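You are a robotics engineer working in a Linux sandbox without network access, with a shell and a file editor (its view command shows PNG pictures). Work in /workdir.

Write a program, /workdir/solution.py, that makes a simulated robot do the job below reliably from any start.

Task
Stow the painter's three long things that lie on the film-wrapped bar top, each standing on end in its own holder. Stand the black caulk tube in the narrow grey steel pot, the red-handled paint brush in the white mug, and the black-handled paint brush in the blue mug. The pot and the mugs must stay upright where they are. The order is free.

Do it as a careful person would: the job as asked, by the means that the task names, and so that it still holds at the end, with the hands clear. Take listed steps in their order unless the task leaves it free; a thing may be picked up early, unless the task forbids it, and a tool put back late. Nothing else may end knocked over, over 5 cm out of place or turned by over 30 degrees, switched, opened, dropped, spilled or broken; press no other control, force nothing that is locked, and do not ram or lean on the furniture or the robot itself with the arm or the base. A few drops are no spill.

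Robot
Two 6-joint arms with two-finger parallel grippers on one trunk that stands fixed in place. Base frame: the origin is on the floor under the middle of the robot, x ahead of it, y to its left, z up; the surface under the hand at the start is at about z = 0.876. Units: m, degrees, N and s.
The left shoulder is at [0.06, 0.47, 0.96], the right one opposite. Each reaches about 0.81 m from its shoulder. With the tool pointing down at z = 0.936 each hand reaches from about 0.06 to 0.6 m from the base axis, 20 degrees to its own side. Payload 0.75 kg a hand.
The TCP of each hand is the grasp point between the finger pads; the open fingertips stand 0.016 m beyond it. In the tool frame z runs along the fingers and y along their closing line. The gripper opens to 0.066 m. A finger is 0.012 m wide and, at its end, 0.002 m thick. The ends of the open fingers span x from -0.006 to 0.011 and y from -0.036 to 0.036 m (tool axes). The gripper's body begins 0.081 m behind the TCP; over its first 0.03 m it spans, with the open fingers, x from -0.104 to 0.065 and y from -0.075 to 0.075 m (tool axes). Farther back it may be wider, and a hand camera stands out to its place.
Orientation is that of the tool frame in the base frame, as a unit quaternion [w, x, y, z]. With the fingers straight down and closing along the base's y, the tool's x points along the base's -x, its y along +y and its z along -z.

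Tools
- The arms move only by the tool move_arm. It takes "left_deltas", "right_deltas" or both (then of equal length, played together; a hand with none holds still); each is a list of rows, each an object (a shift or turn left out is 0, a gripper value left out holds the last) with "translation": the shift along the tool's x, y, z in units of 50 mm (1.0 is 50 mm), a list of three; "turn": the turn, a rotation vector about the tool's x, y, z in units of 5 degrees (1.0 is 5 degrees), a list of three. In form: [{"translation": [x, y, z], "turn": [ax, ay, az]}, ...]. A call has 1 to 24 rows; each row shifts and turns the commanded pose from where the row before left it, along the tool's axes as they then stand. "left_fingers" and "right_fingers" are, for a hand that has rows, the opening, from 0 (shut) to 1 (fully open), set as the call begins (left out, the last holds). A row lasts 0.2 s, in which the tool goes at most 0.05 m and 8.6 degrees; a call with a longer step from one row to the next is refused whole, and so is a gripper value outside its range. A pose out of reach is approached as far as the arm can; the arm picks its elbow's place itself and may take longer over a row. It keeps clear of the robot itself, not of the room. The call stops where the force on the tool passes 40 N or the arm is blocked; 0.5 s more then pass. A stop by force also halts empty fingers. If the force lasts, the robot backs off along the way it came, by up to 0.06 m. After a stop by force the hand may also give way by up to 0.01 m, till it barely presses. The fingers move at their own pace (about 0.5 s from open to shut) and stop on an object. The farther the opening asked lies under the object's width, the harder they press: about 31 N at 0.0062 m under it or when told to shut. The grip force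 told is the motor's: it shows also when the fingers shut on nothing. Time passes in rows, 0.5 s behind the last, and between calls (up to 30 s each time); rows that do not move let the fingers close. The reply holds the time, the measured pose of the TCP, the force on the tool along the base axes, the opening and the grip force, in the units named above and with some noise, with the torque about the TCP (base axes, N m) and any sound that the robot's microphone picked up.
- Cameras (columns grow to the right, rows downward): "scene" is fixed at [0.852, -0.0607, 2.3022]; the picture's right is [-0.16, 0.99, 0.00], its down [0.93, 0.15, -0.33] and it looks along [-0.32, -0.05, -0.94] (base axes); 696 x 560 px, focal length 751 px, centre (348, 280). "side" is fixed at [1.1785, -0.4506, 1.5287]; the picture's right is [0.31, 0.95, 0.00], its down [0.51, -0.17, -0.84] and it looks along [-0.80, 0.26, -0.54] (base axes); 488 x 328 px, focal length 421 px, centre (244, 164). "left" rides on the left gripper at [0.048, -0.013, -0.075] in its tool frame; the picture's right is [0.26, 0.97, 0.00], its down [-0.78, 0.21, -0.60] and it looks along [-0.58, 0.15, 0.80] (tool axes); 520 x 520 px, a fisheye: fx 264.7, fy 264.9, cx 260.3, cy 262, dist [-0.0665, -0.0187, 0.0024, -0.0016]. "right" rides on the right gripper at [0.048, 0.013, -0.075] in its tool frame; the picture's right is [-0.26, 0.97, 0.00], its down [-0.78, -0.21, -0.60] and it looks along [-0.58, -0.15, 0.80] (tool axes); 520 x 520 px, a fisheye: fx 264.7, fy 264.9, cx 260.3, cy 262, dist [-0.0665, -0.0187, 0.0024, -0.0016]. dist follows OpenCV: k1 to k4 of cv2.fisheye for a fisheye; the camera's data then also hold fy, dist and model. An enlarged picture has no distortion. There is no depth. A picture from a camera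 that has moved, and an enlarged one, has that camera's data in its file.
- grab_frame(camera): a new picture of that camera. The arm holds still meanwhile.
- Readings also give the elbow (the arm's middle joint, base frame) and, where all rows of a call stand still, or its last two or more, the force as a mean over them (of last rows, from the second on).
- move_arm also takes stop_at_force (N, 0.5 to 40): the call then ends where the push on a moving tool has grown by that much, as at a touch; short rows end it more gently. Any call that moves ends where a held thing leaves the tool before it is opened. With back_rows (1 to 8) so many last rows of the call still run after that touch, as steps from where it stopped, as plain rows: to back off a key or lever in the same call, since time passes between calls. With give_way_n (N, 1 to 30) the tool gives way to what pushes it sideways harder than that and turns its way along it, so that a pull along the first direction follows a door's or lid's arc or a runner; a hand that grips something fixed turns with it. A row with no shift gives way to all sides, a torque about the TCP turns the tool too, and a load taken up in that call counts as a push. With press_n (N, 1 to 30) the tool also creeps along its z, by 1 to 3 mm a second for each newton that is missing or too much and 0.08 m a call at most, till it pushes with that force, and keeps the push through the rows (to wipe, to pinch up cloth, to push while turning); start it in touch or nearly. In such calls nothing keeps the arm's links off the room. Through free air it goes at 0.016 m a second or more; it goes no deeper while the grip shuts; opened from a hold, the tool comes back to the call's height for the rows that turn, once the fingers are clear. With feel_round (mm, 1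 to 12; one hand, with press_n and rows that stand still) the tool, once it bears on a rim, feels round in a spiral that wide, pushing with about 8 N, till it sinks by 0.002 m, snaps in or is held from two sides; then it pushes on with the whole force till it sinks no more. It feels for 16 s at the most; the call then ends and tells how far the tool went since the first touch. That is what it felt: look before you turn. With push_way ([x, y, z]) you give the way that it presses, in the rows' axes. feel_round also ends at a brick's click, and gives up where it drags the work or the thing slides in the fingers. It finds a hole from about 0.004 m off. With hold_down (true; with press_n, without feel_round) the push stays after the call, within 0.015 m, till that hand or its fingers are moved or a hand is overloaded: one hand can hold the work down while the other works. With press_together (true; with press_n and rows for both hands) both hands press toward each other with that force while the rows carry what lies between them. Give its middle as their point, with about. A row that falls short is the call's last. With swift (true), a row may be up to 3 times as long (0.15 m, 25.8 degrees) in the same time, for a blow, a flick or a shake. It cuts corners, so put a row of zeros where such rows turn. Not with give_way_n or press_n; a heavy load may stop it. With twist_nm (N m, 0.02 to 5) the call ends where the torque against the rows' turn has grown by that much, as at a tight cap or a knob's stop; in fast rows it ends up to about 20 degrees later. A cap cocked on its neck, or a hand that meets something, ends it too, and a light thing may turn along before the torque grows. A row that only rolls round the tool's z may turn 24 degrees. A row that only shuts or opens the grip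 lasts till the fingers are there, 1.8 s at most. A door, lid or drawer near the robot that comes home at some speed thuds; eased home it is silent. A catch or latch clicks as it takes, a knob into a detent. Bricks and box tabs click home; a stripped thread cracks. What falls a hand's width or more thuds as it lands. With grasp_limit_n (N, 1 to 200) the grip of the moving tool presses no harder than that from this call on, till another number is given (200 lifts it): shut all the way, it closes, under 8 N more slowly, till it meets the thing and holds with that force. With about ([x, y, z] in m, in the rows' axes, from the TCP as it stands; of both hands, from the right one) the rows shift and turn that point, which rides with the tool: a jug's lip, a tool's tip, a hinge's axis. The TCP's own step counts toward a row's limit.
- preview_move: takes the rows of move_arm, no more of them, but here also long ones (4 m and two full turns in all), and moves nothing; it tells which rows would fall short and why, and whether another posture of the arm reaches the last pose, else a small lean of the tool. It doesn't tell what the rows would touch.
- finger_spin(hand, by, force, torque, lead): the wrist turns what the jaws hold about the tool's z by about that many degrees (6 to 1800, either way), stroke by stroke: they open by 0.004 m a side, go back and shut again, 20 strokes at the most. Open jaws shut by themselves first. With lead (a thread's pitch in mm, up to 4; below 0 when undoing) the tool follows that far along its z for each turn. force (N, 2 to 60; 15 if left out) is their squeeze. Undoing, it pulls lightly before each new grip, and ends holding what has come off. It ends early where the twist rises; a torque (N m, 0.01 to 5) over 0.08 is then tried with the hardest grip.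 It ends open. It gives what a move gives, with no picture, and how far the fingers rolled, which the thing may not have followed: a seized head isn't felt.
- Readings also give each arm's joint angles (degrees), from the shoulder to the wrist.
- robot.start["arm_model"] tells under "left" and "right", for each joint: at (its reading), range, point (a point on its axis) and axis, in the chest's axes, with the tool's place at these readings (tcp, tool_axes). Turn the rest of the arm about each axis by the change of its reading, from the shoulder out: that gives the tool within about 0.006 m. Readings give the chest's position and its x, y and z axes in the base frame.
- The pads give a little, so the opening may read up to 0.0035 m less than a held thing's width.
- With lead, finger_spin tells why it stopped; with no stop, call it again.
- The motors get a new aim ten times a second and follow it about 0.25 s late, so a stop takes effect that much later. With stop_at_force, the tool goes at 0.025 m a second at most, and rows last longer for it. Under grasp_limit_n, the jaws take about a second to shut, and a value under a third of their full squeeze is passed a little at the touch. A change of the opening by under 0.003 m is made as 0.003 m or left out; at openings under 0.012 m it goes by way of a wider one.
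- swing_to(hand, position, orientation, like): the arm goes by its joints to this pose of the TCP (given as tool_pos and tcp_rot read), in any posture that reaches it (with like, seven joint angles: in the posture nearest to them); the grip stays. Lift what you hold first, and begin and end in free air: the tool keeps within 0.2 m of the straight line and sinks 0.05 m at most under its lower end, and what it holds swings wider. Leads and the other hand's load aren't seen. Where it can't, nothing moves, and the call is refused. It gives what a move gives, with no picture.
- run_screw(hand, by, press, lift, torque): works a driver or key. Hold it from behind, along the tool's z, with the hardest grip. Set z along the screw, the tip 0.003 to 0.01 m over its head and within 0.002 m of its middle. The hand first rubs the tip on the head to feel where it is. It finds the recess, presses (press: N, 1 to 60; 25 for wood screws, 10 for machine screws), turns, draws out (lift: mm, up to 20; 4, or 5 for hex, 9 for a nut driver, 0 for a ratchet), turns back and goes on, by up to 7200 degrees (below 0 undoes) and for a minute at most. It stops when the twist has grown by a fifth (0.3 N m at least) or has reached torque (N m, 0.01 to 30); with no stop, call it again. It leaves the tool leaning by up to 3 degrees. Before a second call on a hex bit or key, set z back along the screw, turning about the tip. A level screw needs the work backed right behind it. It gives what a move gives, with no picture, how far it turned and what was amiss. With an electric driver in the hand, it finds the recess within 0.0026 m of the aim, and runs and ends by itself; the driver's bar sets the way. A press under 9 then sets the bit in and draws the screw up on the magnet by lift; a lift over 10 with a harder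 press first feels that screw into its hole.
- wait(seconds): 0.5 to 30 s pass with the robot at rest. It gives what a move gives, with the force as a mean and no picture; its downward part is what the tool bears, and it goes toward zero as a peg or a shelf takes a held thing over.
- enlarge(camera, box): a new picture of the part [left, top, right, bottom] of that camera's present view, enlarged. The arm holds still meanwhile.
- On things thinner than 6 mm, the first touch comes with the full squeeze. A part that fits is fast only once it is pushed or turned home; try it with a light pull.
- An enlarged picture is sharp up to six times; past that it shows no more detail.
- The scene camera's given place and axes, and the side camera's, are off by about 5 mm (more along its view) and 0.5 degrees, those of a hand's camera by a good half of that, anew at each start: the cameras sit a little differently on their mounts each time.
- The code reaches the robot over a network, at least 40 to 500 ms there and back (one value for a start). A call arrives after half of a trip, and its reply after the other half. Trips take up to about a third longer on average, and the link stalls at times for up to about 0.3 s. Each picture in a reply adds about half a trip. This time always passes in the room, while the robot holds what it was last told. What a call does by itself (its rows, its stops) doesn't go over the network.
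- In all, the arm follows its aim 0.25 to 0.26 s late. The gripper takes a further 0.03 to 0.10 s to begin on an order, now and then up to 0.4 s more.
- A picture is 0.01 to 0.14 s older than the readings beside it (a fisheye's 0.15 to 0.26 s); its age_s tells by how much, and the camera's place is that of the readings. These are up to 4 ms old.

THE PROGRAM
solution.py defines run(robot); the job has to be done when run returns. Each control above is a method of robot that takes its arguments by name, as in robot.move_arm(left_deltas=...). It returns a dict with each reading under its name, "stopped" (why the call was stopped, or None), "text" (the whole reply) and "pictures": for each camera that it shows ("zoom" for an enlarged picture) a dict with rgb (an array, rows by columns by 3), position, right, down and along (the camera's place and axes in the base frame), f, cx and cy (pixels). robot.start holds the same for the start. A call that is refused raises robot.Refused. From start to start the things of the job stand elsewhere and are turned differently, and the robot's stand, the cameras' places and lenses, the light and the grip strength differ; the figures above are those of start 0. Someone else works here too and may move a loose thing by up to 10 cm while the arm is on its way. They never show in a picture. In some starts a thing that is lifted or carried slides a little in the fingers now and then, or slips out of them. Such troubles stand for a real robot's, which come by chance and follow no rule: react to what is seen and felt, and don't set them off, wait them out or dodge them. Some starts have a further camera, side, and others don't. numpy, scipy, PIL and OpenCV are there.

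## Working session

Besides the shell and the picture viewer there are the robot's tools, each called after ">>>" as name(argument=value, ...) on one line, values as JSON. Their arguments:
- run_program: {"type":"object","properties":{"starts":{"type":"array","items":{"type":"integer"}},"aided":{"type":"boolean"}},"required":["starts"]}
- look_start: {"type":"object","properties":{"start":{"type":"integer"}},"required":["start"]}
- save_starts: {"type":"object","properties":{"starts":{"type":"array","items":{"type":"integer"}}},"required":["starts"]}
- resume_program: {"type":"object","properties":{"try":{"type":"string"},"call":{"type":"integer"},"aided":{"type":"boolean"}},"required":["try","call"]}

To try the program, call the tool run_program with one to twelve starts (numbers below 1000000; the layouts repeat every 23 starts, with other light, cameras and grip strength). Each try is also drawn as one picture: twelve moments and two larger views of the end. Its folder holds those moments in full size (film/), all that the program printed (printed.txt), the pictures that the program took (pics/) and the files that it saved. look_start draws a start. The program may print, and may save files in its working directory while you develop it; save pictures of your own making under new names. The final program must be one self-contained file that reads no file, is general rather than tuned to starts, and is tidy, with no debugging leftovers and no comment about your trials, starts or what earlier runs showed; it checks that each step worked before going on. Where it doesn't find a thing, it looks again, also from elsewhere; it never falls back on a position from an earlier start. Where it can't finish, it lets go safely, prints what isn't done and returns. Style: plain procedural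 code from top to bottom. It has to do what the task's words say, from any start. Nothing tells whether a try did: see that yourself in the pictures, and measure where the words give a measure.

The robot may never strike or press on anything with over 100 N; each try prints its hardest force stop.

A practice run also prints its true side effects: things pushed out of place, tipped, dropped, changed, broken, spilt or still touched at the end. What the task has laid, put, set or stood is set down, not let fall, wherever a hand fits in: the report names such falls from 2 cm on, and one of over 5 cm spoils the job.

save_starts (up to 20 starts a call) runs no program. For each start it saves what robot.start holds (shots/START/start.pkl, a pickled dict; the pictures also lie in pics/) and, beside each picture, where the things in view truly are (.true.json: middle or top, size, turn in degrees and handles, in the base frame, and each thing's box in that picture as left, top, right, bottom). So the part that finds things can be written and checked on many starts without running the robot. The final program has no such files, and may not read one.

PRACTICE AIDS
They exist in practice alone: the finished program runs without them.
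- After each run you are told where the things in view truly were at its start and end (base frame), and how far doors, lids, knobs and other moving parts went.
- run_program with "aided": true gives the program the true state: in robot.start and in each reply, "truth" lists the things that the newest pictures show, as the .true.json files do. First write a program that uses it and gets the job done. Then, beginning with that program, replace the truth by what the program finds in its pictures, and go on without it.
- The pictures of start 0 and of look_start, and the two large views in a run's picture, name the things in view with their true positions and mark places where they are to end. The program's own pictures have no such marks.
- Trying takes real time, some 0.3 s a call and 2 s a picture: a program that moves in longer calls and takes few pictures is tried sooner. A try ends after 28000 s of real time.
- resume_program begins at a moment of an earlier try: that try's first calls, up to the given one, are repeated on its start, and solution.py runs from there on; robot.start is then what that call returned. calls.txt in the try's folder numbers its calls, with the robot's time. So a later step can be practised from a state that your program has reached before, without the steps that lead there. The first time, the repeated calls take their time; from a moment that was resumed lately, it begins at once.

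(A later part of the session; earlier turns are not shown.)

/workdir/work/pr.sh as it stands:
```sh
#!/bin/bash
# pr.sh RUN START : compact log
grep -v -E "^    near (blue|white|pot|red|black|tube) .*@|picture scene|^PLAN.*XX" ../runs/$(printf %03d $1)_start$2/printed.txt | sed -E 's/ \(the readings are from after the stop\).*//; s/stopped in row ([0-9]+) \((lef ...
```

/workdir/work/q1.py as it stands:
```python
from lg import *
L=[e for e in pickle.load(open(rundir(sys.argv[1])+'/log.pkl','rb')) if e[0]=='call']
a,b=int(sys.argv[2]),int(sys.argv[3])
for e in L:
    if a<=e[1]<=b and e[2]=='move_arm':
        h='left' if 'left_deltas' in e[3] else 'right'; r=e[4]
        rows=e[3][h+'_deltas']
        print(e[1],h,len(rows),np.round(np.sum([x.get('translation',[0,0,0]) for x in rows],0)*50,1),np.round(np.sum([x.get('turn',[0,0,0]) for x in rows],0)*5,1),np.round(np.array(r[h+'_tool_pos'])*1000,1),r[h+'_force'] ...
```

>>> run_program(starts=[112,3,5,6,8,21,22,9], aided=true)

```text
start 112: the program ran to its end; ended at 518 s after 311 calls; force stops 0; side effects: none; picture: runs/021_start112/film.png
truly, at the start (base frame, m): latex caulk tube middle [0.49, -0.241, 0.903], turned 90.0 degrees; stick pot top [0.572, -0.333, 0.88], turned -128.0 degrees; sash brush middle [0.472, 0.067, 0.895], turned 86.0 degrees; mug top [0.49, 0.307, 0.883], turned 0.0 degrees; paint brush middle [0.385, -0.031, 0.895], turned -100.0 degrees; mug top [0.6, 0.06, 0.892], turned 0.0 degrees; mug middle [0.508, 0.307, 0.923], turned 0.0 degrees; stirrer pot middle [0.572, -0.333, 0.926], turned -128.0 degrees; mug middle [0.617, 0.06, 0.933], turned 0.0 degrees
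truly, at the end (base frame, m): latex caulk tube middle [0.572, -0.332, 1.02], turned -81.0 degrees; stick pot top [0.571, -0.332, 0.88], turned -128.0 degrees; sash brush middle [0.52, 0.318, 0.983], turned 21.0 degrees; mug top [0.49, 0.307, 0.883], turned 0.0 degrees; paint brush middle [0.358, -0.053, 0.903], turned -68.0 degrees; mug top [0.6, 0.06, 0.892], turned 0.0 degrees; mug middle [0.508, 0.307, 0.923], turned 0.0 degrees
 left
    near white 0.91 [491.,316.,986.] ax[-0.018,-0.065,0.998]
    near white 0.67 [490.,315.,983.] ax[-0.023,-0.074,0.997]
    CREEP short -2.2 Fz 6 z 1155.0
  #263 picture left
    in_place (0.129, 0.2) True n 18 median 0.16 mm
    SIGHT 0.69 holder [490.,312.,984.] ax[-0.022,-0.074,0.997] moved [0.6,-1.6,-0.4] foot in holder [-9.1,-0.5,111.2] ax [0.184,0.049,0.982]
    CREEP short -0.3 Fz 5 z 1108.5
  #268 picture left
    in_place (0.129, 0.2) True n 19 median 0.17 mm
    SIGHT 0.67 holder [490.,308.,983.] ax[-0.021,-0.073,0.997] moved [0.4,-0.9,-1.6] foot in holder [-7.4,-1.7,66.] ax [0.179,0.055,0.982]
    CREEP short 9.8 Fz 18 z 1044.4
    EASE z 1044.7 Fz 1
  #284 t460 left rows 4 {'left_fingers': 1} pos [494.4,300.9,1042.2] F [-3.,2.,3.] w 0.0659  
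  #286 picture left
    near white 0.68 [491.,299.,988.] ax[-0.034,-0.054,0.998]
    STAND red thing 0.87 foot [-17.4,-7.1,2.6] lean 30
  #288 picture scene
    bar tube 0.24 [254.,505.,903.] ax[-0.004,1.,0.02]
    bar red 0.52 [580.,355.,892.] ax[0.912,0.408,-0.034]
    bar black 0.42 [365.,-85.,893.] ax[0.305,-0.952,0.019]
  #289 picture side
    bar black 0.67 [356.,-82.,891.] ax[0.317,-0.941,0.121]
PLAN black cost 3.63 right tilt 15
  #291 picture scene
  #292 picture right
    near black 0.38 [358.,-71.,895.] ax[0.331,-0.941,0.064]
  #295 picture right
    near black 0.39 [356.,-63.,890.] ax[0.34,-0.939,0.051]
  #297 picture right
    near black 0.36 [362.,-68.,896.] ax[0.37,-0.928,0.044]
    offset [1.4,0.4,0.]
    CREEP short 7.3 Fz 17 z 906.4
    EASE z 906.5 Fz 7
  #305 t501 right rows 4 {'right_fingers': 0} pos [365.3,-71.6,906.4] F [-8.,-9.,4.] w 0.0152  
Setback: the fingers missed the black-handled brush.
  #306 t504 right rows 4 {'right_fingers': 1} pos [365.,-71.3,906.5] F [1.,3.,2.] w 0.0659  
  #310 picture scene
    bar tube 0.23 [255.,515.,903.] ax[-0.002,1.,-0.002]
    bar red 0.51 [582.,355.,892.] ax[0.913,0.406,-0.034]
    near black 0.36 [370.,-84.,893.] ax[0.325,-0.946,0.022]
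    bar black 0.43 [734.,167.,892.] ax[0.619,-0.785,0.021]
  #311 picture side
    bar black 0.67 [359.,-80.,891.] ax[0.345,-0.929,0.13]
Done: the caulk tube in the steel pot.
NOT done: the black-handled brush in the blue mug.
Done: the red-handled brush in the white mug.
END latex caulk tube [0.572, -0.332, 1.02] tilt 0 [0.88, 1.16]
END sash brush [0.52, 0.318, 0.983] tilt 60 [0.883, 1.083]
END paint brush [0.358, -0.053, 0.903] tilt 90 [0.868, 0.937]
END mug [0.508, 0.307, 0.923] tilt 0 [0.876, 0.971]

start 3: the program ran to its end; ended at 396 s after 225 calls; force stops 0; side effects: none; picture: runs/021_start3/film.png
truly, at the start (base frame, m): latex caulk tube middle [0.49, -0.241, 0.903], turned 90.0 degrees; stick pot top [0.479, -0.451, 0.88], turned -73.0 degrees; sash brush middle [0.442, 0.15, 0.895], turned 180.0 degrees; mug top [0.49, 0.307, 0.883], turned 0.0 degrees; paint brush middle [0.439, 0.07, 0.895], turned -180.0 degrees; mug top [0.6, 0.06, 0.892], turned 0.0 degrees; stirrer pot middle [0.479, -0.451, 0.926], turned -73.0 degrees; mug middle [0.508, 0.307, 0.923], turned 0.0 degrees; mug middle [0.617, 0.06, 0.933], turned 0.0 degrees
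truly, at the end (base frame, m): latex caulk tube middle [0.479, -0.452, 1.02], turned -53.0 degrees; stick pot top [0.479, -0.451, 0.88], turned -73.0 degrees; sash brush middle [0.521, 0.312, 0.983], turned 9.0 degrees; mug top [0.49, 0.307, 0.883], turned 0.0 degrees; paint brush middle [0.627, 0.052, 0.992], turned -15.0 degrees; mug top [0.6, 0.06, 0.892], turned 0.0 degrees; mug middle [0.508, 0.307, 0.923], turned 0.0 degrees
sured one 
Setback: the red-handled brush slipped out of the fingers.
  #169 t293 left rows 4 {'left_fingers': 1} pos [390.2,174.5,963.2] F [-1.,3.,-1.] w 0.0660  
  #171 picture scene
    bar tube 0.17 [559.,308.,903.] ax[0.895,-0.446,0.022]
    bar black 0.27 [702.,196.,892.] ax[-0.866,0.499,0.003]
    bar red 0.91 [380.,200.,891.] ax[-0.985,0.169,-0.03]
PLAN red cost 0.31 left tilt 15
  #174 picture scene
  #175 picture left
    near red 0.82 [374.,203.,892.] ax[-0.983,0.182,0.025]
  #178 picture left
    near red 0.75 [376.,202.,892.] ax[-0.983,0.181,0.036]
  #180 picture left
    near red 0.71 [378.,201.,893.] ax[-0.983,0.18,0.037]
    offset [-3.4,-5.4,0.]
    CREEP short -1.6 Fz 6 z 894.9
    EASE z 894.9 Fz 6
  #186 t326 left rows 4 {'left_fingers': 0} pos [374.8,201.3,894.1] F [-1.,2.,4.] w 0.0369  
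  #189 picture scene
  #192 picture left
    held red True 0.86/0.86 tcp in thing [0.2,0.1,153.9] tilt 16.2 side 0.9 foot [471.7,312.7,1028.4] ax [0.16,0.045,0.986]
  #193 picture scene
  #194 picture left
    near white 0.76 [485.,336.,975.] ax[-0.016,0.114,0.993]
  #196 picture left
    near white 0.70 [487.,330.,972.] ax[0.036,-0.042,0.998]
    CREEP short -1.8 Fz 6 z 1140.7
  #202 picture left
    in_place (0.129, 0.2) True n 17 median 0.44 mm
    SIGHT 0.67 holder [488.,327.,975.] ax[0.037,-0.046,0.998] moved [0.2,-1.,1.3] foot in holder [-6.9,-2.2,110.4] ax [0.179,0.048,0.983]
    CREEP short -2.0 Fz 6 z 1093.2
  #207 picture left
    in_place (0.129, 0.2) True n 17 median 0.31 mm
    SIGHT 0.69 holder [491.,326.,976.] ax[0.033,-0.049,0.998] moved [1.8,0.7,1.] foot in holder [-9.7,-3.4,61.8] ax [0.188,0.042,0.981]
    CREEP short 16.4 Fz 18 z 1040.9
    EASE z 1040.3 Fz 2
  #220 t379 left rows 4 {'left_fingers': 1} pos [514.,323.7,1037.6] F [-2.,3.,2.] w 0.0660  
  #222 picture left
    near white 0.73 [491.,329.,975.] ax[0.007,-0.063,0.998]
    STAND red thing 0.87 foot [-28.7,-4.7,9.7] lean 34
  #225 picture scene
    bar tube 0.16 [724.,40.,903.] ax[-0.009,-0.999,-0.045]
    bar black 0.27 [702.,195.,892.] ax[-0.866,0.5,0.002]
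    bar red 0.26 [465.,302.,892.] ax[-0.654,-0.756,-0.]
Done: the caulk tube in the steel pot.
Done: the black-handled brush in the blue mug.
Done: the red-handled brush in the white mug.
END latex caulk tube [0.479, -0.452, 1.02] tilt 0 [0.88, 1.16]
END sash brush [0.521, 0.312, 0.983] tilt 59 [0.883, 1.083]
END paint brush [0.627, 0.052, 0.992] tilt 61 [0.891, 1.093]
END mug [0.508, 0.307, 0.923] tilt 0 [0.876, 0.971]

start 5: the program ran to its end; ended at 271 s after 191 calls; force stops 0; side effects: none; picture: runs/021_start5/film.png
truly, at the start (base frame, m): latex caulk tube middle [0.49, -0.341, 0.903], turned 90.0 degrees; stick pot top [0.543, -0.435, 0.88], turned 0.0 degrees; sash brush middle [0.441, 0.05, 0.895], turned 180.0 degrees; mug top [0.49, 0.207, 0.883], turned 0.0 degrees; paint brush middle [0.439, -0.03, 0.895], turned -180.0 degrees; mug top [0.6, -0.04, 0.892], turned 0.0 degrees; mug middle [0.508, 0.207, 0.923], turned 0.0 degrees; mug middle [0.617, -0.04, 0.933], turned 0.0 degrees; stirrer pot middle [0.543, -0.435, 0.926], turned 0.0 degrees
truly, at the end (base frame, m): latex caulk tube middle [0.545, -0.435, 1.02], turned -63.0 degrees; stick pot top [0.543, -0.435, 0.88], turned 0.0 degrees; sash brush middle [0.521, 0.212, 0.983], turned 10.0 degrees; mug top [0.49, 0.207, 0.883], turned 0.0 degrees; paint brush middle [0.626, -0.028, 0.992], turned 24.0 degrees; mug top [0.599, -0.04, 0.892], turned 0.0 degrees; mug middle [0.508, 0.207, 0.923], turned 0.0 degrees
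 4 {'right_fingers': 1} pos [612.8,-48.7,1033.9] F [-1.,-3.,3.] w 0.0659  
  #129 picture right
    near blue 0.78 [610.,-55.,979.] ax[-0.042,-0.001,0.999]
    STAND black thing 0.69 foot [-22.2,-7.7,7.5] lean 33
  #132 picture scene
    bar tube 0.19 [789.,-667.,903.] ax[0.641,-0.767,0.038]
    bar black 0.30 [696.,162.,892.] ax[-0.68,0.733,-0.001]
PLAN red cost 0.42 left tilt 15
  #134 picture scene
  #135 picture left
    near red 0.73 [405.,49.,889.] ax[-0.998,0.053,-0.024]
  #140 picture left
    near red 0.60 [404.,50.,892.] ax[-0.999,0.047,-0.018]
  #144 picture left
    near red 0.41 [404.,50.,893.] ax[-0.999,0.048,-0.005]
    offset [-2.7,-2.6,0.]
    CREEP short 8.9 Fz 17 z 905.3
    EASE z 905.4 Fz 8
  #152 t212 left rows 4 {'left_fingers': 0} pos [400.3,48.6,905.1] F [5.,-10.,9.] w 0.0371  
  #155 picture scene
  #158 picture left
    held red True 0.84/0.84 tcp in thing [11.6,0.5,152.2] tilt 15.8 side -0.0 foot [484.4,200.,1030.6] ax [0.177,0.049,0.983]
  #159 picture scene
  #160 picture left
    near white 0.79 [486.,214.,976.] ax[0.066,-0.012,0.998]
  #162 picture left
    near white 0.65 [484.,213.,975.] ax[0.051,-0.019,0.998]
    CREEP short 3.2 Fz 6 z 1148.7
  #167 picture left
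    in_place (0.129, 0.2) True n 18 median 1.80 mm
    SIGHT 0.60 holder [486.,212.,972.] ax[0.05,-0.019,0.999] moved [0.9,-0.9,-3.8] foot in holder [-7.1,-1.3,121.1] ax [0.185,0.034,0.982]
    CREEP short -3.3 Fz 6 z 1089.3
  #173 picture left
    in_place (0.129, 0.2) True n 18 median 1.88 mm
    SIGHT 0.60 holder [488.,211.,970.] ax[0.05,-0.019,0.999] moved [-1.4,0.2,-1.8] foot in holder [-7.3,-0.9,63.6] ax [0.189,0.025,0.982]
    CREEP short 16.9 Fz 16 z 1035.4
    EASE z 1035.7 Fz 3
  #185 t254 left rows 4 {'left_fingers': 1} pos [504.5,210.6,1035.3] F [-2.,3.,-1.] w 0.0659  
  #188 picture left
    near white 0.71 [484.,211.,970.] ax[0.006,-0.014,1.]
    STAND red thing 0.88 foot [-21.9,-3.4,4.6] lean 31
  #191 picture scene
    bar tube 0.16 [792.,180.,903.] ax[0.985,0.158,-0.062]
    bar black 0.31 [557.,222.,892.] ax[-0.084,-0.996,0.012]
    bar red 0.41 [562.,267.,892.] ax[0.824,0.567,0.002]
Done: the caulk tube in the steel pot.
Done: the black-handled brush in the blue mug.
Done: the red-handled brush in the white mug.
END latex caulk tube [0.545, -0.435, 1.02] tilt 0 [0.88, 1.16]
END sash brush [0.521, 0.212, 0.983] tilt 59 [0.883, 1.083]
END paint brush [0.626, -0.028, 0.992] tilt 61 [0.891, 1.093]
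END mug [0.508, 0.207, 0.923] tilt 0 [0.876, 0.971]

start 6: the program ran to its end; ended at 292 s after 182 calls; force stops 0; side effects: none; picture: runs/021_start6/film.png
truly, at the start (base frame, m): latex caulk tube middle [0.49, -0.141, 0.903], turned 90.0 degrees; stick pot top [0.638, -0.283, 0.88], turned -113.0 degrees; sash brush middle [0.442, 0.25, 0.895], turned 180.0 degrees; paint brush middle [0.439, 0.17, 0.895], turned -180.0 degrees; mug top [0.6, 0.16, 0.892], turned 0.0 degrees; mug middle [0.508, 0.407, 0.923], turned 0.0 degrees; mug middle [0.617, 0.16, 0.933], turned 0.0 degrees; stirrer pot middle [0.638, -0.283, 0.926], turned -113.0 degrees
truly, at the end (base frame, m): latex caulk tube middle [0.639, -0.283, 1.02], turned -43.0 degrees; stick pot top [0.638, -0.283, 0.88], turned -113.0 degrees; sash brush middle [0.612, 0.301, 0.892], turned -146.0 degrees; mug top [0.49, 0.407, 0.883], turned 0.0 degrees; paint brush middle [0.628, 0.156, 0.993], turned -3.0 degrees; mug top [0.6, 0.16, 0.892], turned 0.0 degrees
008]
  #146 picture left
    near red 0.03 [396.,253.,895.] ax[-0.979,0.204,-0.017]
Setback: the red-handled brush is not where it was.
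  #147 t218 left rows 4 {'left_fingers': 1} pos [395.5,249.2,934.5] F [-1.,-1.,6.] w 0.0660  
  #151 picture scene
    bar tube 0.19 [754.,-504.,903.] ax[-0.002,-0.979,0.205]
    bar black 0.40 [701.,281.,892.] ax[-0.702,0.713,-0.013]
    near red 0.05 [410.,225.,892.] ax[-0.998,0.064,0.004]
    bar red 0.74 [484.,192.,891.] ax[-0.894,-0.441,0.073]
PLAN red cost 0.39 left tilt 15
  #154 picture scene
  #155 picture left
    near red 0.57 [476.,218.,874.] ax[-0.8,-0.598,0.038]
  #159 picture left
    near red 0.57 [480.,222.,875.] ax[-0.787,-0.611,0.088]
  #162 picture left
    near red 0.57 [482.,225.,875.] ax[-0.788,-0.61,0.08]
    offset [-13.5,5.7,0.]
    CREEP short 24.9 Fz 12 z 903.2
    EASE z 903.2 Fz 5
Setback: the fingers do not get round the red-handled brush.
  #168 t254 left rows 4 {'left_fingers': 1} pos [480.3,222.6,903.2] F [-2.,0.,5.] w 0.0659  
  #172 picture scene
    bar tube 0.19 [795.,-495.,903.] ax[-0.01,-0.98,0.197]
    bar black 0.40 [700.,289.,892.] ax[-0.704,0.71,-0.013]
    near red 0.81 [492.,228.,892.] ax[-0.763,-0.644,0.054]
PLAN red cost 0.44 left tilt 15
  #174 picture scene
  #175 picture left
    near red 0.71 [545.,272.,889.] ax[-0.765,-0.644,0.001]
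  #177 picture left
    near red 0.65 [577.,280.,891.] ax[-0.816,-0.578,0.002]
Setback: the red-handled brush is not where it was.
  #180 picture scene
    bar tube 0.19 [754.,-495.,903.] ax[-0.002,-0.979,0.205]
    bar black 0.42 [722.,347.,892.] ax[-0.663,0.749,0.017]
    near red 0.09 [523.,235.,892.] ax[-0.793,-0.61,-0.013]
    bar red 0.77 [585.,289.,892.] ax[-0.845,-0.534,-0.038]
PLAN red cost inf left tilt -5
Setback: neither hand can get at the red-handled brush.
  #181 picture scene
    bar tube 0.18 [754.,-495.,903.] ax[-0.001,-0.979,0.204]
    bar black 0.42 [722.,347.,892.] ax[-0.662,0.749,0.017]
PLAN red cost inf left tilt -5
Setback: neither hand can get at the red-handled brush.
  #182 picture scene
    bar tube 0.19 [795.,-495.,903.] ax[-0.01,-0.981,0.196]
    bar black 0.42 [722.,347.,892.] ax[-0.663,0.749,0.016]
Done: the caulk tube in the steel pot.
Done: the black-handled brush in the blue mug.
NOT done: the red-handled brush in the white mug.
END latex caulk tube [0.639, -0.283, 1.02] tilt 0 [0.88, 1.16]
END sash brush [0.612, 0.301, 0.892] tilt 1 [0.882, 0.903]
END paint brush [0.628, 0.156, 0.993] tilt 62 [0.891, 1.094]

start 8: the program ran to its end; ended at 302 s after 187 calls; force stops 0; side effects: none; picture: runs/021_start8/film.png
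truly, at the start (base frame, m): latex caulk tube middle [0.49, -0.141, 0.903], turned 90.0 degrees; stick pot top [0.578, -0.302, 0.88], turned 161.0 degrees; sash brush middle [0.441, 0.25, 0.895], turned -180.0 degrees; paint brush middle [0.439, 0.17, 0.895], turned -180.0 degrees; mug top [0.6, 0.16, 0.892], turned 0.0 degrees; mug middle [0.508, 0.408, 0.923], turned 0.0 degrees; mug middle [0.617, 0.16, 0.933], turned 0.0 degrees; stirrer pot middle [0.578, -0.302, 0.926], turned 161.0 degrees
truly, at the end (base frame, m): latex caulk tube middle [0.58, -0.303, 1.02], turned -57.0 degrees; stick pot top [0.578, -0.302, 0.88], turned 161.0 degrees; sash brush middle [0.513, 0.429, 0.983], turned 46.0 degrees; mug top [0.49, 0.407, 0.883], turned 0.0 degrees; paint brush middle [0.628, 0.159, 0.992], turned -1.0 degrees; mug top [0.6, 0.16, 0.892], turned 0.0 degrees
CREEP short 9.4 Fz 13 z 1048.6
    EASE z 1049.1 Fz 3
  #124 t189 left rows 4 {'left_fingers': 1} pos [599.8,158.4,1049.2] F [3.,-1.,2.] w 0.0660  
  #127 picture left
    near blue 0.76 [592.,156.,989.] ax[-0.058,0.028,0.998]
    STAND black thing 0.65 foot [-15.8,-2.4,2.9] lean 29
  #130 picture scene
    bar tube 0.25 [541.,-566.,903.] ax[-0.119,-0.993,0.012]
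    bar black 0.31 [689.,288.,892.] ax[-0.868,0.496,0.021]
PLAN red cost 0.33 left tilt 15
  #133 picture scene
  #134 picture left
    near red 0.79 [400.,245.,896.] ax[-1.,-0.014,-0.024]
  #137 picture left
    near red 0.66 [400.,246.,894.] ax[-0.999,-0.011,-0.042]
  #139 picture left
    near red 0.51 [398.,245.,897.] ax[-1.,-0.011,-0.006]
    offset [-6.1,-2.7,0.]
    CREEP short 4.0 Fz 20 z 904.2
    EASE z 904.4 Fz 6
  #147 t235 left rows 4 {'left_fingers': 0} pos [394.,244.5,903.8] F [-7.,4.,4.] w 0.0375  
  #150 picture scene
  #154 picture left
    held red True 0.79/0.79 tcp in thing [6.8,2.,152.5] tilt 11.5 side -1.2 foot [473.5,387.3,1025.8] ax [0.164,0.184,0.969]
  #155 picture scene
  #156 picture left
    near white 0.86 [493.,402.,985.] ax[0.038,0.011,0.999]
    near white 0.78 [491.,401.,985.] ax[-0.028,0.017,0.999]
    CREEP short -4.9 Fz 5 z 1150.7
  #161 picture left
    in_place (0.129, 0.2) True n 19 median 0.52 mm
    SIGHT 0.73 holder [490.,401.,984.] ax[-0.027,0.018,0.999] moved [-0.,-0.6,-0.9] foot in holder [-5.4,-7.8,110.9] ax [0.14,0.134,0.981]
    CREEP short -2.1 Fz 4 z 1102.7
  #167 picture left
    in_place (0.129, 0.2) True n 20 median 0.39 mm
    SIGHT 0.68 holder [488.,402.,982.] ax[-0.026,0.019,0.999] moved [0.1,-0.2,-1.6] foot in holder [-5.9,-4.8,64.4] ax [0.137,0.131,0.982]
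    CREEP short 10.0 Fz 19 z 1040.6
    EASE z 1041.3 Fz 2
  #183 t286 left rows 4 {'left_fingers': 1} pos [495.3,411.7,1037.7] F [-0.,0.,2.] w 0.0660  
  #185 picture left
    near white 0.59 [487.,401.,981.] ax[-0.031,0.011,0.999]
    STAND red thing 0.79 foot [-16.6,-20.3,7.7] lean 33
  #187 picture scene
    bar tube 0.25 [540.,-567.,903.] ax[-0.12,-0.993,0.017]
    bar black 0.30 [690.,286.,892.] ax[-0.868,0.496,0.016]
    bar red 0.41 [511.,495.,892.] ax[0.374,0.927,0.002]
Done: the caulk tube in the steel pot.
Done: the black-handled brush in the blue mug.
Done: the red-handled brush in the white mug.
END latex caulk tube [0.58, -0.303, 1.02] tilt 0 [0.88, 1.16]
END sash brush [0.513, 0.429, 0.983] tilt 60 [0.883, 1.083]
END paint brush [0.628, 0.159, 0.992] tilt 61 [0.891, 1.094]

start 21: the program ran to its end; ended at 357 s after 250 calls; force stops 0; side effects: none; picture: runs/021_start21/film.png
truly, at the start (base frame, m): latex caulk tube middle [0.49, -0.141, 0.903], turned 90.0 degrees; stick pot top [0.59, -0.317, 0.88], turned 22.0 degrees; sash brush middle [0.441, 0.25, 0.895], turned -180.0 degrees; mug top [0.49, 0.408, 0.883], turned 0.0 degrees; paint brush middle [0.439, 0.17, 0.895], turned -180.0 degrees; mug top [0.6, 0.16, 0.892], turned 0.0 degrees; mug middle [0.617, 0.16, 0.933], turned 0.0 degrees; mug middle [0.508, 0.408, 0.923], turned 0.0 degrees; stirrer pot middle [0.59, -0.317, 0.926], turned 22.0 degrees
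truly, at the end (base frame, m): latex caulk tube middle [0.593, -0.316, 1.02], turned -47.0 degrees; stick pot top [0.59, -0.317, 0.88], turned 22.0 degrees; sash brush middle [0.516, 0.424, 0.983], turned 33.0 degrees; mug top [0.49, 0.408, 0.883], turned 0.0 degrees; paint brush middle [0.417, 0.178, 0.895], turned -177.0 degrees; mug top [0.6, 0.16, 0.892], turned 0.0 degrees; mug middle [0.508, 0.408, 0.923], turned 0.0 degrees
3.0
    EASE z 1023.5 Fz 3
  #203 t272 left rows 4 {'left_fingers': 1} pos [488.5,413.5,1018.] F [-3.,3.,1.] w 0.0660  
  #205 picture left
    near white 0.60 [473.,401.,962.] ax[0.015,0.079,0.997]
    STAND red thing 0.87 foot [-22.2,-15.7,7.4] lean 34
  #207 picture scene
    bar tube 0.40 [777.,-510.,903.] ax[0.006,-0.979,0.204]
    bar red 0.47 [545.,517.,892.] ax[0.579,0.815,0.03]
PLAN black cost 0.35 left tilt 15
  #209 picture scene
  #210 picture left
    near black 0.58 [369.,157.,896.] ax[-0.996,-0.089,0.03]
  #213 picture left
    near black 0.35 [369.,164.,888.] ax[-0.996,-0.089,0.009]
  #216 picture left
    near black 0.24 [370.,168.,892.] ax[-0.993,0.112,0.021]
Setback: the black-handled brush is not where it was.
  #217 t301 left rows 4 {'left_fingers': 1} pos [365.6,164.7,926.6] F [-3.,3.,2.] w 0.0660  
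  #221 picture scene
    bar tube 0.40 [775.,-510.,903.] ax[-0.01,-0.979,0.201]
    bar red 0.47 [545.,517.,892.] ax[0.577,0.816,0.028]
PLAN black cost 0.35 left tilt 15
  #224 picture scene
  #225 picture left
    near black 0.58 [369.,157.,896.] ax[-0.996,-0.09,0.025]
  #228 picture left
    near black 0.34 [369.,165.,888.] ax[-0.996,-0.091,0.009]
  #231 picture left
    near black 0.24 [370.,167.,892.] ax[-0.992,0.124,0.011]
Setback: the black-handled brush is not where it was.
  #232 t325 left rows 4 {'left_fingers': 1} pos [367.2,166.1,929.] F [-0.,-2.,6.] w 0.0660  
  #236 picture scene
    bar tube 0.43 [775.,-510.,903.] ax[-0.011,-0.979,0.202]
    bar red 0.47 [545.,517.,892.] ax[0.571,0.821,0.024]
PLAN black cost 0.36 left tilt 15
  #239 picture scene
  #240 picture left
    near black 0.58 [369.,157.,896.] ax[-0.996,-0.089,0.028]
  #243 picture left
    near black 0.38 [369.,164.,889.] ax[-0.996,-0.092,0.02]
  #245 picture left
    near black 0.22 [370.,167.,891.] ax[-0.995,-0.095,0.011]
Setback: the black-handled brush is not where it was.
  #246 t349 left rows 4 {'left_fingers': 1} pos [364.9,162.1,933.5] F [0.,-2.,6.] w 0.0660  
  #250 picture scene
    bar tube 0.40 [776.,-510.,903.] ax[-0.003,-0.98,0.201]
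    bar red 0.47 [545.,517.,892.] ax[0.577,0.816,0.028]
Done: the caulk tube in the steel pot.
NOT done: the black-handled brush in the blue mug.
Done: the red-handled brush in the white mug.
END latex caulk tube [0.593, -0.316, 1.02] tilt 0 [0.88, 1.16]
END sash brush [0.516, 0.424, 0.983] tilt 59 [0.883, 1.083]
END paint brush [0.417, 0.178, 0.895] tilt 0 [0.886, 0.903]
END mug [0.508, 0.408, 0.923] tilt 0 [0.876, 0.971]

start 22: the program ran to its end; ended at 253 s after 176 calls; force stops 0; side effects: none; picture: runs/021_start22/film.png
truly, at the start (base frame, m): latex caulk tube middle [0.49, -0.141, 0.903], turned 90.0 degrees; sash brush middle [0.442, 0.25, 0.895], turned 180.0 degrees; mug top [0.49, 0.407, 0.883], turned 0.0 degrees; paint brush middle [0.439, 0.17, 0.895], turned -180.0 degrees; mug top [0.6, 0.16, 0.892], turned 0.0 degrees; mug middle [0.508, 0.407, 0.923], turned 0.0 degrees; mug middle [0.617, 0.16, 0.933], turned 0.0 degrees; stirrer pot middle [0.464, -0.35, 0.926], turned -9.0 degrees
truly, at the end (base frame, m): latex caulk tube middle [0.464, -0.352, 1.02], turned -52.0 degrees; stick pot top [0.464, -0.35, 0.88], turned -9.0 degrees; sash brush middle [0.513, 0.429, 0.983], turned 43.0 degrees; mug top [0.49, 0.407, 0.883], turned 0.0 degrees; paint brush middle [0.628, 0.157, 0.992], turned -6.0 degrees; mug top [0.6, 0.16, 0.892], turned 0.0 degrees; stirrer pot middle [0.464, -0.35, 0.926], turned -9.0 degrees
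eft rows 4 {'left_fingers': 1} pos [606.3,169.2,1038.3] F [2.,-1.,1.] w 0.0661  
  #122 picture left
    near blue 0.82 [602.,172.,967.] ax[-0.027,-0.015,1.]
    STAND black thing 0.69 foot [-25.,1.4,6.9] lean 33
  #125 picture scene
    bar tube 0.25 [548.,-572.,903.] ax[-0.074,-0.997,-0.002]
    bar black 0.21 [402.,260.,892.] ax[-0.971,-0.239,-0.028]
PLAN red cost 0.32 left tilt 15
  #128 picture scene
  #129 picture left
    near red 0.77 [408.,257.,885.] ax[-0.999,0.023,0.026]
  #132 picture left
    near red 0.66 [410.,258.,886.] ax[-0.999,0.021,0.043]
  #134 picture left
    near red 0.40 [411.,258.,886.] ax[-0.999,0.021,0.036]
    offset [11.3,-0.1,0.]
    CREEP short 13.1 Fz 13 z 902.6
    EASE z 902.6 Fz 4
  #140 t198 left rows 4 {'left_fingers': 0} pos [407.9,256.7,902.5] F [-3.,2.,3.] w 0.0371  
  #143 picture scene
  #147 picture left
    held red True 0.81/0.81 tcp in thing [16.7,-2.1,155.2] tilt 18.1 side 0.1 foot [497.5,416.3,1021.4] ax [0.098,0.095,0.991]
  #148 picture scene
  #149 picture left
    near white 0.92 [485.,416.,968.] ax[0.044,-0.005,0.999]
    near white 0.78 [485.,415.,965.] ax[0.042,-0.006,0.999]
    CREEP short -1.9 Fz 7 z 1138.1
  #155 picture left
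    in_place (0.129, 0.2) True n 19 median 0.43 mm
    SIGHT 0.79 holder [486.,415.,964.] ax[0.042,-0.006,0.999] moved [-0.5,-0.2,-0.7] foot in holder [-5.2,-4.6,113.5] ax [0.141,0.132,0.981]
    CREEP short -2.6 Fz 5 z 1087.1
  #161 picture left
    in_place (0.129, 0.2) True n 19 median 0.48 mm
    SIGHT 0.67 holder [488.,416.,964.] ax[0.042,-0.008,0.999] moved [0.3,1.7,-0.7] foot in holder [-7.1,-8.4,63.1] ax [0.136,0.135,0.981]
    CREEP short 11.5 Fz 14 z 1027.9
    EASE z 1027.9 Fz 3
  #172 t239 left rows 4 {'left_fingers': 1} pos [495.8,421.2,1025.] F [-4.,2.,3.] w 0.0661  
  #174 picture left
    near white 0.66 [486.,417.,963.] ax[0.024,-0.028,0.999]
    STAND red thing 0.86 foot [-12.7,-12.7,1.8] lean 30
  #176 picture scene
    bar tube 0.24 [550.,-576.,903.] ax[-0.074,-0.997,0.003]
    bar black 0.26 [527.,452.,892.] ax[-0.764,0.645,0.006]
    bar red 0.43 [516.,500.,892.] ax[0.406,0.913,-0.031]
Done: the caulk tube in the steel pot.
Done: the black-handled brush in the blue mug.
Done: the red-handled brush in the white mug.
END latex caulk tube [0.464, -0.352, 1.02] tilt 0 [0.88, 1.16]
END sash brush [0.513, 0.429, 0.983] tilt 59 [0.883, 1.083]
END paint brush [0.628, 0.157, 0.992] tilt 61 [0.891, 1.094]
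END stirrer pot [0.464, -0.35, 0.926] tilt 0 [0.876, 0.976]

start 9: the program ran to its end; ended at 366 s after 235 calls; force stops 3, the hardest at 40 N; side effects: none; picture: runs/021_start9/film.png
truly, at the start (base frame, m): latex caulk tube middle [0.59, -0.191, 0.903], turned 90.0 degrees; stick pot top [0.606, -0.4, 0.88], turned 100.0 degrees; sash brush middle [0.542, 0.199, 0.895], turned 180.0 degrees; mug top [0.478, 0.395, 0.883], turned 128.0 degrees; paint brush middle [0.513, 0.025, 0.895], turned 95.0 degrees; mug top [0.7, 0.11, 0.892], turned 0.0 degrees; mug middle [0.467, 0.409, 0.923], turned 128.0 degrees; stirrer pot middle [0.606, -0.4, 0.926], turned 100.0 degrees
truly, at the end (base frame, m): latex caulk tube middle [0.605, -0.402, 1.02], turned -48.0 degrees; stick pot top [0.606, -0.4, 0.88], turned 100.0 degrees; sash brush middle [0.5, 0.417, 0.983], turned 47.0 degrees; mug top [0.478, 0.395, 0.883], turned 129.0 degrees; paint brush middle [0.666, 0.112, 0.991], turned 176.0 degrees; mug top [0.7, 0.11, 0.892], turned 0.0 degrees; mug middle [0.467, 0.409, 0.923], turned 129.0 degrees
   ring 0.73    foot 0.76    held tube True 0.46/0.42 tcp in thing [-0.4,-0.5,115.4] tilt 17.7 side 0.4 foot [534.8,-406.2,1039.1] ax [0.051,-0.114,0.992]
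Setback: the caulk tube moved in the fingers.
  #178 picture scene
  #181 picture right
    ring 0.77    foot 0.88    held tube True 0.45/0.35 tcp in thing [0.2,0.,115.7] tilt 17.5 side 0.3 foot [547.9,-426.9,1026.1] ax [0.005,0.001,1.]
  #183 picture scene
  #184 picture right
    near pot 0.82 [611.,-401.,973.] ax[0.015,-0.002,1.]
    near pot 0.85 [612.,-401.,971.] ax[0.003,0.,1.]
    CREEP short 1.4 Fz -0 z 1118.3
  #192 picture right
    in_place (0.09799999999999999, 0.2) True n 17 median 0.21 mm
    SIGHT 0.72 holder [611.,-402.,970.] ax[0.,0.003,1.] moved [-1.1,-0.6,-1.4] foot in holder [1.8,0.4,132.6] ax [0.006,-0.,1.]
    in_place (-0.001, 0.011) True n 16 median 0.31 mm
    CREEP short 0.7 Fz 2 z 1098.4
  #200 picture right
    in_place (0.09799999999999999, 0.2) True n 17 median 0.33 mm
    SIGHT 0.73 holder [610.,-401.,969.] ax[-0.001,0.007,1.] moved [-0.2,0.6,-0.7] foot in holder [0.1,0.,113.4] ax [0.004,-0.003,1.]
    in_place (-0.001, 0.011) True n 16 median 0.35 mm
    CREEP short -0.5 Fz 2 z 1069.5
  #208 picture right
    in_place (0.09799999999999999, 0.2) True n 17 median 0.13 mm
    SIGHT 0.67 holder [609.,-401.,972.] ax[-0.007,0.008,1.] moved [-1.3,-0.1,2.5] foot in holder [1.,0.4,82.] ax [0.005,-0.003,1.]
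    CREEP short 0.6 Fz 2 z 1038.1
  #214 picture right
    in_place (0.09799999999999999, 0.2) True n 18 median 0.27 mm
    SIGHT 0.56 holder [609.,-401.,971.] ax[-0.01,0.008,1.] moved [-0.,0.,-0.3] foot in holder [0.8,1.7,50.9] ax [0.001,-0.007,1.]
    CREEP short 15.0 Fz 14 z 991.2
    EASE z 991.6 Fz 2
  #230 t354 right rows 4 {'right_fingers': 1} pos [608.8,-400.6,991.6] F [-3.,-1.,-0.] w 0.0661  
  #233 picture right
    near pot 0.49 [610.,-400.,976.] ax[0.006,-0.009,1.]
    STAND tube thing 0.72 foot [0.5,-1.,0.6] lean 1
  #235 picture scene
    bar black 0.37 [671.,135.,892.] ax[-0.986,0.161,0.038]
    bar red 0.45 [507.,479.,892.] ax[0.44,0.897,-0.036]
    bar tube 0.11 [687.,-448.,903.] ax[0.921,-0.389,0.023]
Done: the caulk tube in the steel pot.
Done: the black-handled brush in the blue mug.
Done: the red-handled brush in the white mug.
END latex caulk tube [0.605, -0.402, 1.02] tilt 0 [0.88, 1.16]
END sash brush [0.5, 0.417, 0.983] tilt 60 [0.883, 1.083]
END paint brush [0.666, 0.112, 0.991] tilt 122 [0.892, 1.089]
END mug [0.467, 0.409, 0.923] tilt 0 [0.876, 0.971]
```

```bash
cd /workdir/work; ./pr.sh 21 6 | tail -62 | head -48| cut -c1-200; python3 q1.py 21:6 135 180 | cut -c1-200;  python3 lg.py 21:6 4 390 141 144 146 155 159 162 175 177
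```

```text
    in_place (0.129, 0.2) True n 20 median 0.46 mm
    SIGHT 0.79 holder [594.,162.,986.] ax[-0.009,0.043,0.999] moved [1.7,0.8,-1.1] foot in holder [-9.8,0.2,67.7] ax [0.181,-0.009,0.983]
    CREEP short 11.0 Fz 12 z 1046.2
    EASE z 1046.5 Fz 2
  #132 t185 left rows 4 {'left_fingers': 1} pos [605.7,166.4,1040.5] F [-7.,3.,1.] w 0.0660  
  #135 picture left
    near blue 0.79 [595.,166.,982.] ax[-0.038,0.038,0.999]
    STAND black thing 0.63 foot [-22.7,-1.4,7.] lean 32
    bar tube 0.18 [754.,-504.,903.] ax[-0.002,-0.979,0.205]
    bar black 0.40 [700.,281.,892.] ax[-0.704,0.71,-0.013]
PLAN red cost 0.33 left tilt 15
  #141 picture left
    near red 0.79 [397.,248.,895.] ax[-1.,-0.024,0.012]
  #144 picture left
    near red 0.59 [400.,251.,892.] ax[-1.,-0.025,-0.008]
  #146 picture left
    near red 0.03 [396.,253.,895.] ax[-0.979,0.204,-0.017]
Setback: the red-handled brush is not where it was.
  #147 t218 left rows 4 {'left_fingers': 1} pos [395.5,249.2,934.5] F [-1.,-1.,6.] w 0.0660  
    bar tube 0.19 [754.,-504.,903.] ax[-0.002,-0.979,0.205]
    bar black 0.40 [701.,281.,892.] ax[-0.702,0.713,-0.013]
    near red 0.05 [410.,225.,892.] ax[-0.998,0.064,0.004]
    bar red 0.74 [484.,192.,891.] ax[-0.894,-0.441,0.073]
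PLAN red cost 0.39 left tilt 15
  #155 picture left
    near red 0.57 [476.,218.,874.] ax[-0.8,-0.598,0.038]
  #159 picture left
    near red 0.57 [480.,222.,875.] ax[-0.787,-0.611,0.088]
  #162 picture left
    near red 0.57 [482.,225.,875.] ax[-0.788,-0.61,0.08]
    offset [-13.5,5.7,0.]
    CREEP short 24.9 Fz 12 z 903.2
    EASE z 903.2 Fz 5
Setback: the fingers do not get round the red-handled brush.
  #168 t254 left rows 4 {'left_fingers': 1} pos [480.3,222.6,903.2] F [-2.,0.,5.] w 0.0659  
    bar tube 0.19 [795.,-495.,903.] ax[-0.01,-0.98,0.197]
    bar black 0.40 [700.,289.,892.] ax[-0.704,0.71,-0.013]
    near red 0.81 [492.,228.,892.] ax[-0.763,-0.644,0.054]
PLAN red cost 0.44 left tilt 15
  #175 picture left
    near red 0.71 [545.,272.,889.] ax[-0.765,-0.644,0.001]
  #177 picture left
    near red 0.65 [577.,280.,891.] ax[-0.816,-0.578,0.002]
Setback: the red-handled brush is not where it was.
    bar tube 0.19 [754.,-495.,903.] ax[-0.002,-0.979,0.205]
    bar black 0.42 [722.,347.,892.] ax[-0.663,0.749,0.017]
    near red 0.09 [523.,235.,892.] ax[-0.793,-0.61,-0.013]
    bar red 0.77 [585.,289.,892.] ax[-0.845,-0.534,-0.038]
136 left 24 [ -51.5 -194.6 -209.2] [  48.9  -14.9 -118.8] [ 172.1  193.3 1093.4] [2.1, -1.9, -7.5] [-0.37, -0.18, -0.07] [72.8, -14.3, 0.0, 99.4, -7.2, 90.5, 7.1] 
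137 left 3 [ 22.5 -26.8  -9.5] [ 5.   5.4 -8.1] [ 135.1  200.3 1098.8] [1.7, -1.5, -8.7] [-0.37, -0.2, -0.03] [75.3, -14.7, 0.0, 98.3, -1.3, 96.3, 18.1] 
139 left 14 [-204.1  160.5  117. ] [ -5.1 -12.9 -57.7] [ 403.3  252.8 1019.3] [-11.8, 7.0, -3.8] [0.2, 0.44, 0.08] [36.0, 1.5, 0.0, 97.3, -8.0, 69.3, 38.6] 
142 left 6 [22.2 -4.2 49.1] [-1.3 -0.8 -0.6] [397.7 245.6 970.6] [2.2, 0.5, 7.6] [0.24, 0.41, 0.12] [38.1, 3.2, 0.0, 104.8, -10.6, 60.0, 44.3] 
143 left 2 [4.4 2.4 3.3] [-0.6  0.4  0.6] [394.3 247.7 965.3] [2.4, -1.1, 6.7] [0.25, 0.37, 0.1] [38.3, 3.3, 0.0, 105.8, -11.0, 59.7, 44.4] 
145 left 4 [ 5.9  3.4 30.8] [-0.1  0.1 -0. ] [395.7 248.9 935. ] [0.3, -1.5, 7.7] [0.23, 0.42, 0.13] [38.0, 5.4, 0.0, 109.3, -11.6, 53.9, 45.0] 
147 left 4 [0 0 0] [0 0 0] [395.5 249.2 934.5] [-0.7, -1.3, 6.1] [0.23, 0.36, 0.08] [38.0, 5.4, 0.0, 109.4, -11.6, 53.9, 45.0] 
148 left 13 [   0.    0. -110.] [0. 0. 0.] [ 369.   250.1 1024.5] [2.8, 0.2, -8.5] [-0.21, -0.42, -0.06] [40.9, -2.0, 0.0, 100.3, -10.9, 72.8, 44.7] 
149 left 3 [ -1.9  -0.8 -16.3] [ 1.9 -1.3 -0. ] [ 367.2  249.2 1041. ] [1.6, 0.5, -8.9] [-0.21, -0.4, -0.06] [40.9, -3.7, 0.0, 99.3, -10.4, 73.5, 44.0] 
150 left 13 [ 180.  -128.1  -88.5] [ 6.9 14.6 57.9] [ 137.2  201.8 1100.2] [0.9, 0.8, -8.3] [-0.45, -0.04, 0.03] [74.9, -15.2, 0.0, 98.5, -1.4, 96.1, 17.5] 
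152 left 17 [-292.1   58.3  137.2] [ -9.2  -3.2 -84. ] [ 476.5  188.8 1019.5] [-15.9, 11.6, -4.7] [0.37, 0.3, 0.06] [39.0, 24.5, 0.0, 64.6, -12.7, 84.5, 65.2] 
153 left 2 [-3.5 -0.6  7.6] [-0.5 -0.8 -0.5] [ 482.7  189.4 1012.5] [-8.9, 6.3, 0.0] [0.18, 0.38, 0.08] [38.7, 25.5, 0.0, 64.4, -13.2, 83.6, 65.5] 
156 left 7 [11.5 27.6 66.1] [ -3.1  -0.3 -10.3] [476.2 214.3 940.2] [9.6, -7.7, 3.8] [0.21, 0.39, 0.1] [37.4, 25.4, 0.0, 78.4, -15.0, 73.1, 78.3] 
157 left 2 [-0.5  2.8 -5.4] [ 0.5 -0.2  0. ] [473.8 216.4 936.1] [17.5, -13.5, 0.4] [0.24, 0.4, 0.12] [37.4, 25.4, 0.0, 79.4, -15.1, 72.8, 78.3] 
158 left 2 [-2.2 -0.1 -9.2] [ 1.1 -0.4 -0.1] [474.2 216.4 944.3] [13.0, -8.4, -2.1] [-0.02, 0.13, 0.03] [37.4, 24.4, 0.0, 79.4, -15.2, 72.8, 78.4] 
160 left 4 [ 1.9  1.  27.7] [-0.1  0.1 -0.9] [478.  218.1 932.8] [6.5, -5.1, 4.8] [0.23, 0.39, 0.08] [36.9, 24.3, 0.0, 81.9, -15.5, 68.8, 79.8] 
161 left 3 [ 2.9  2.3 15.5] [-1.6  0.5  0.3] [478.1 221.3 922. ] [0.7, -1.9, 6.0] [0.17, 0.26, 0.13] [36.6, 25.3, 0.0, 82.4, -15.5, 68.2, 79.7] 
163 left 3 [-0.2  0.9  8.3] [-0.7  0.2  0.3] [479.3 224.4 913.2] [-3.7, 2.3, 3.4] [0.36, 0.26, 0.1] [36.2, 26.1, 0.0, 82.7, -15.5, 67.8, 79.5] 
164 left 3 [ 2.5 -0.9  7.6] [ 0.1 -0.   0. ] [480.8 222.9 906.3] [1.9, -1.7, 5.6] [0.28, 0.38, 0.09] [36.2, 26.8, 0.0, 83.0, -15.5, 66.6, 79.7] 
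165 left 3 [2.7 1.3 7.5] [-0.2 -0.1  0.1] [480.5 222.6 903.2] [0.0, -2.1, 12.1] [0.31, 0.52, 0.11] [36.5, 27.0, 0.0, 83.5, -16.2, 66.0, 80.4] 
166 left 2 [-0.8 -0.  -2.9] [ 0. -0. -0.] [480.5 222.6 903.1] [-2.8, 0.5, 10.9] [0.1, 0.28, 0.12] [36.5, 27.0, 0.0, 83.5, -16.3, 66.0, 80.4] 
167 left 2 [-0.8 -0.  -2.9] [-0. -0.  0.] [480.3 222.6 903.2] [-1.6, 1.3, 4.8] [-0.14, -0.16, -0.05] [36.5, 27.0, 0.0, 83.5, -16.3, 66.1, 80.4] 
168 left 4 [0 0 0] [0 0 0] [480.3 222.6 903.2] [-1.6, 0.3, 4.6] [-0.13, -0.07, -0.05] [36.5, 27.0, 0.0, 83.5, -16.3, 66.1, 80.4] 
169 left 13 [  -0.   -0. -110.] [-0. -0.  0.] [458.1 206.5 986.4] [1.3, 0.7, -8.9] [-0.26, -0.38, -0.09] [39.8, 23.5, 0.0, 72.7, -15.2, 83.4, 79.1] 
170 left 4 [ -4.    0.  -22.5] [ 2.7 -0.6 -0.4] [ 455.3  205.  1009.4] [1.9, -1.1, -8.5] [-0.36, -0.23, -0.09] [40.0, 20.8, 0.0, 72.5, -15.0, 83.5, 78.6] 
171 left 18 [ 285.9   -5.9 -127.9] [ 9.3 11.5 94.4] [ 137.6  199.3 1104.1] [4.0, -12.8, 6.4] [-0.29, -0.17, -0.01] [75.5, -15.2, 0.0, 97.8, -2.1, 96.0, 18.3] 
173 left 19 [-289.1   40.5  138.6] [-11.8  -1.9 -96.9] [ 483.7  225.6 1014. ] [-15.4, 10.1, -4.9] [0.33, 0.28, 0.08] [35.5, 23.8, 0.0, 66.7, -13.7, 86.2, 75.4] 
176 left 9 [-57.7  -4.   69.6] [ 0.3 -0.9 -0.6] [543.5 269.8 961.1] [-18.3, 8.3, -1.7] [0.14, 0.39, 0.16] [27.5, 30.4, 0.0, 66.1, -13.6, 78.0, 69.9] 
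178 left 21 [ 363.   -48.2 -200.3] [11.2  7.2 97.5] [ 144.2  196.2 1090. ] [4.7, -12.5, 4.0] [-0.38, -0.19, 0.05] [73.7, -13.2, 0.0, 98.6, -1.1, 95.2, 16.8] 
179 left 2 [  5.5  -1.2 -10. ] [ 1.2 -0.2  0.5] [ 139.1  201.5 1095. ] [1.3, -1.9, -8.3] [-0.37, -0.27, 0.04] [73.9, -14.1, 0.0, 98.5, -0.4, 96.5, 16.3] 
```

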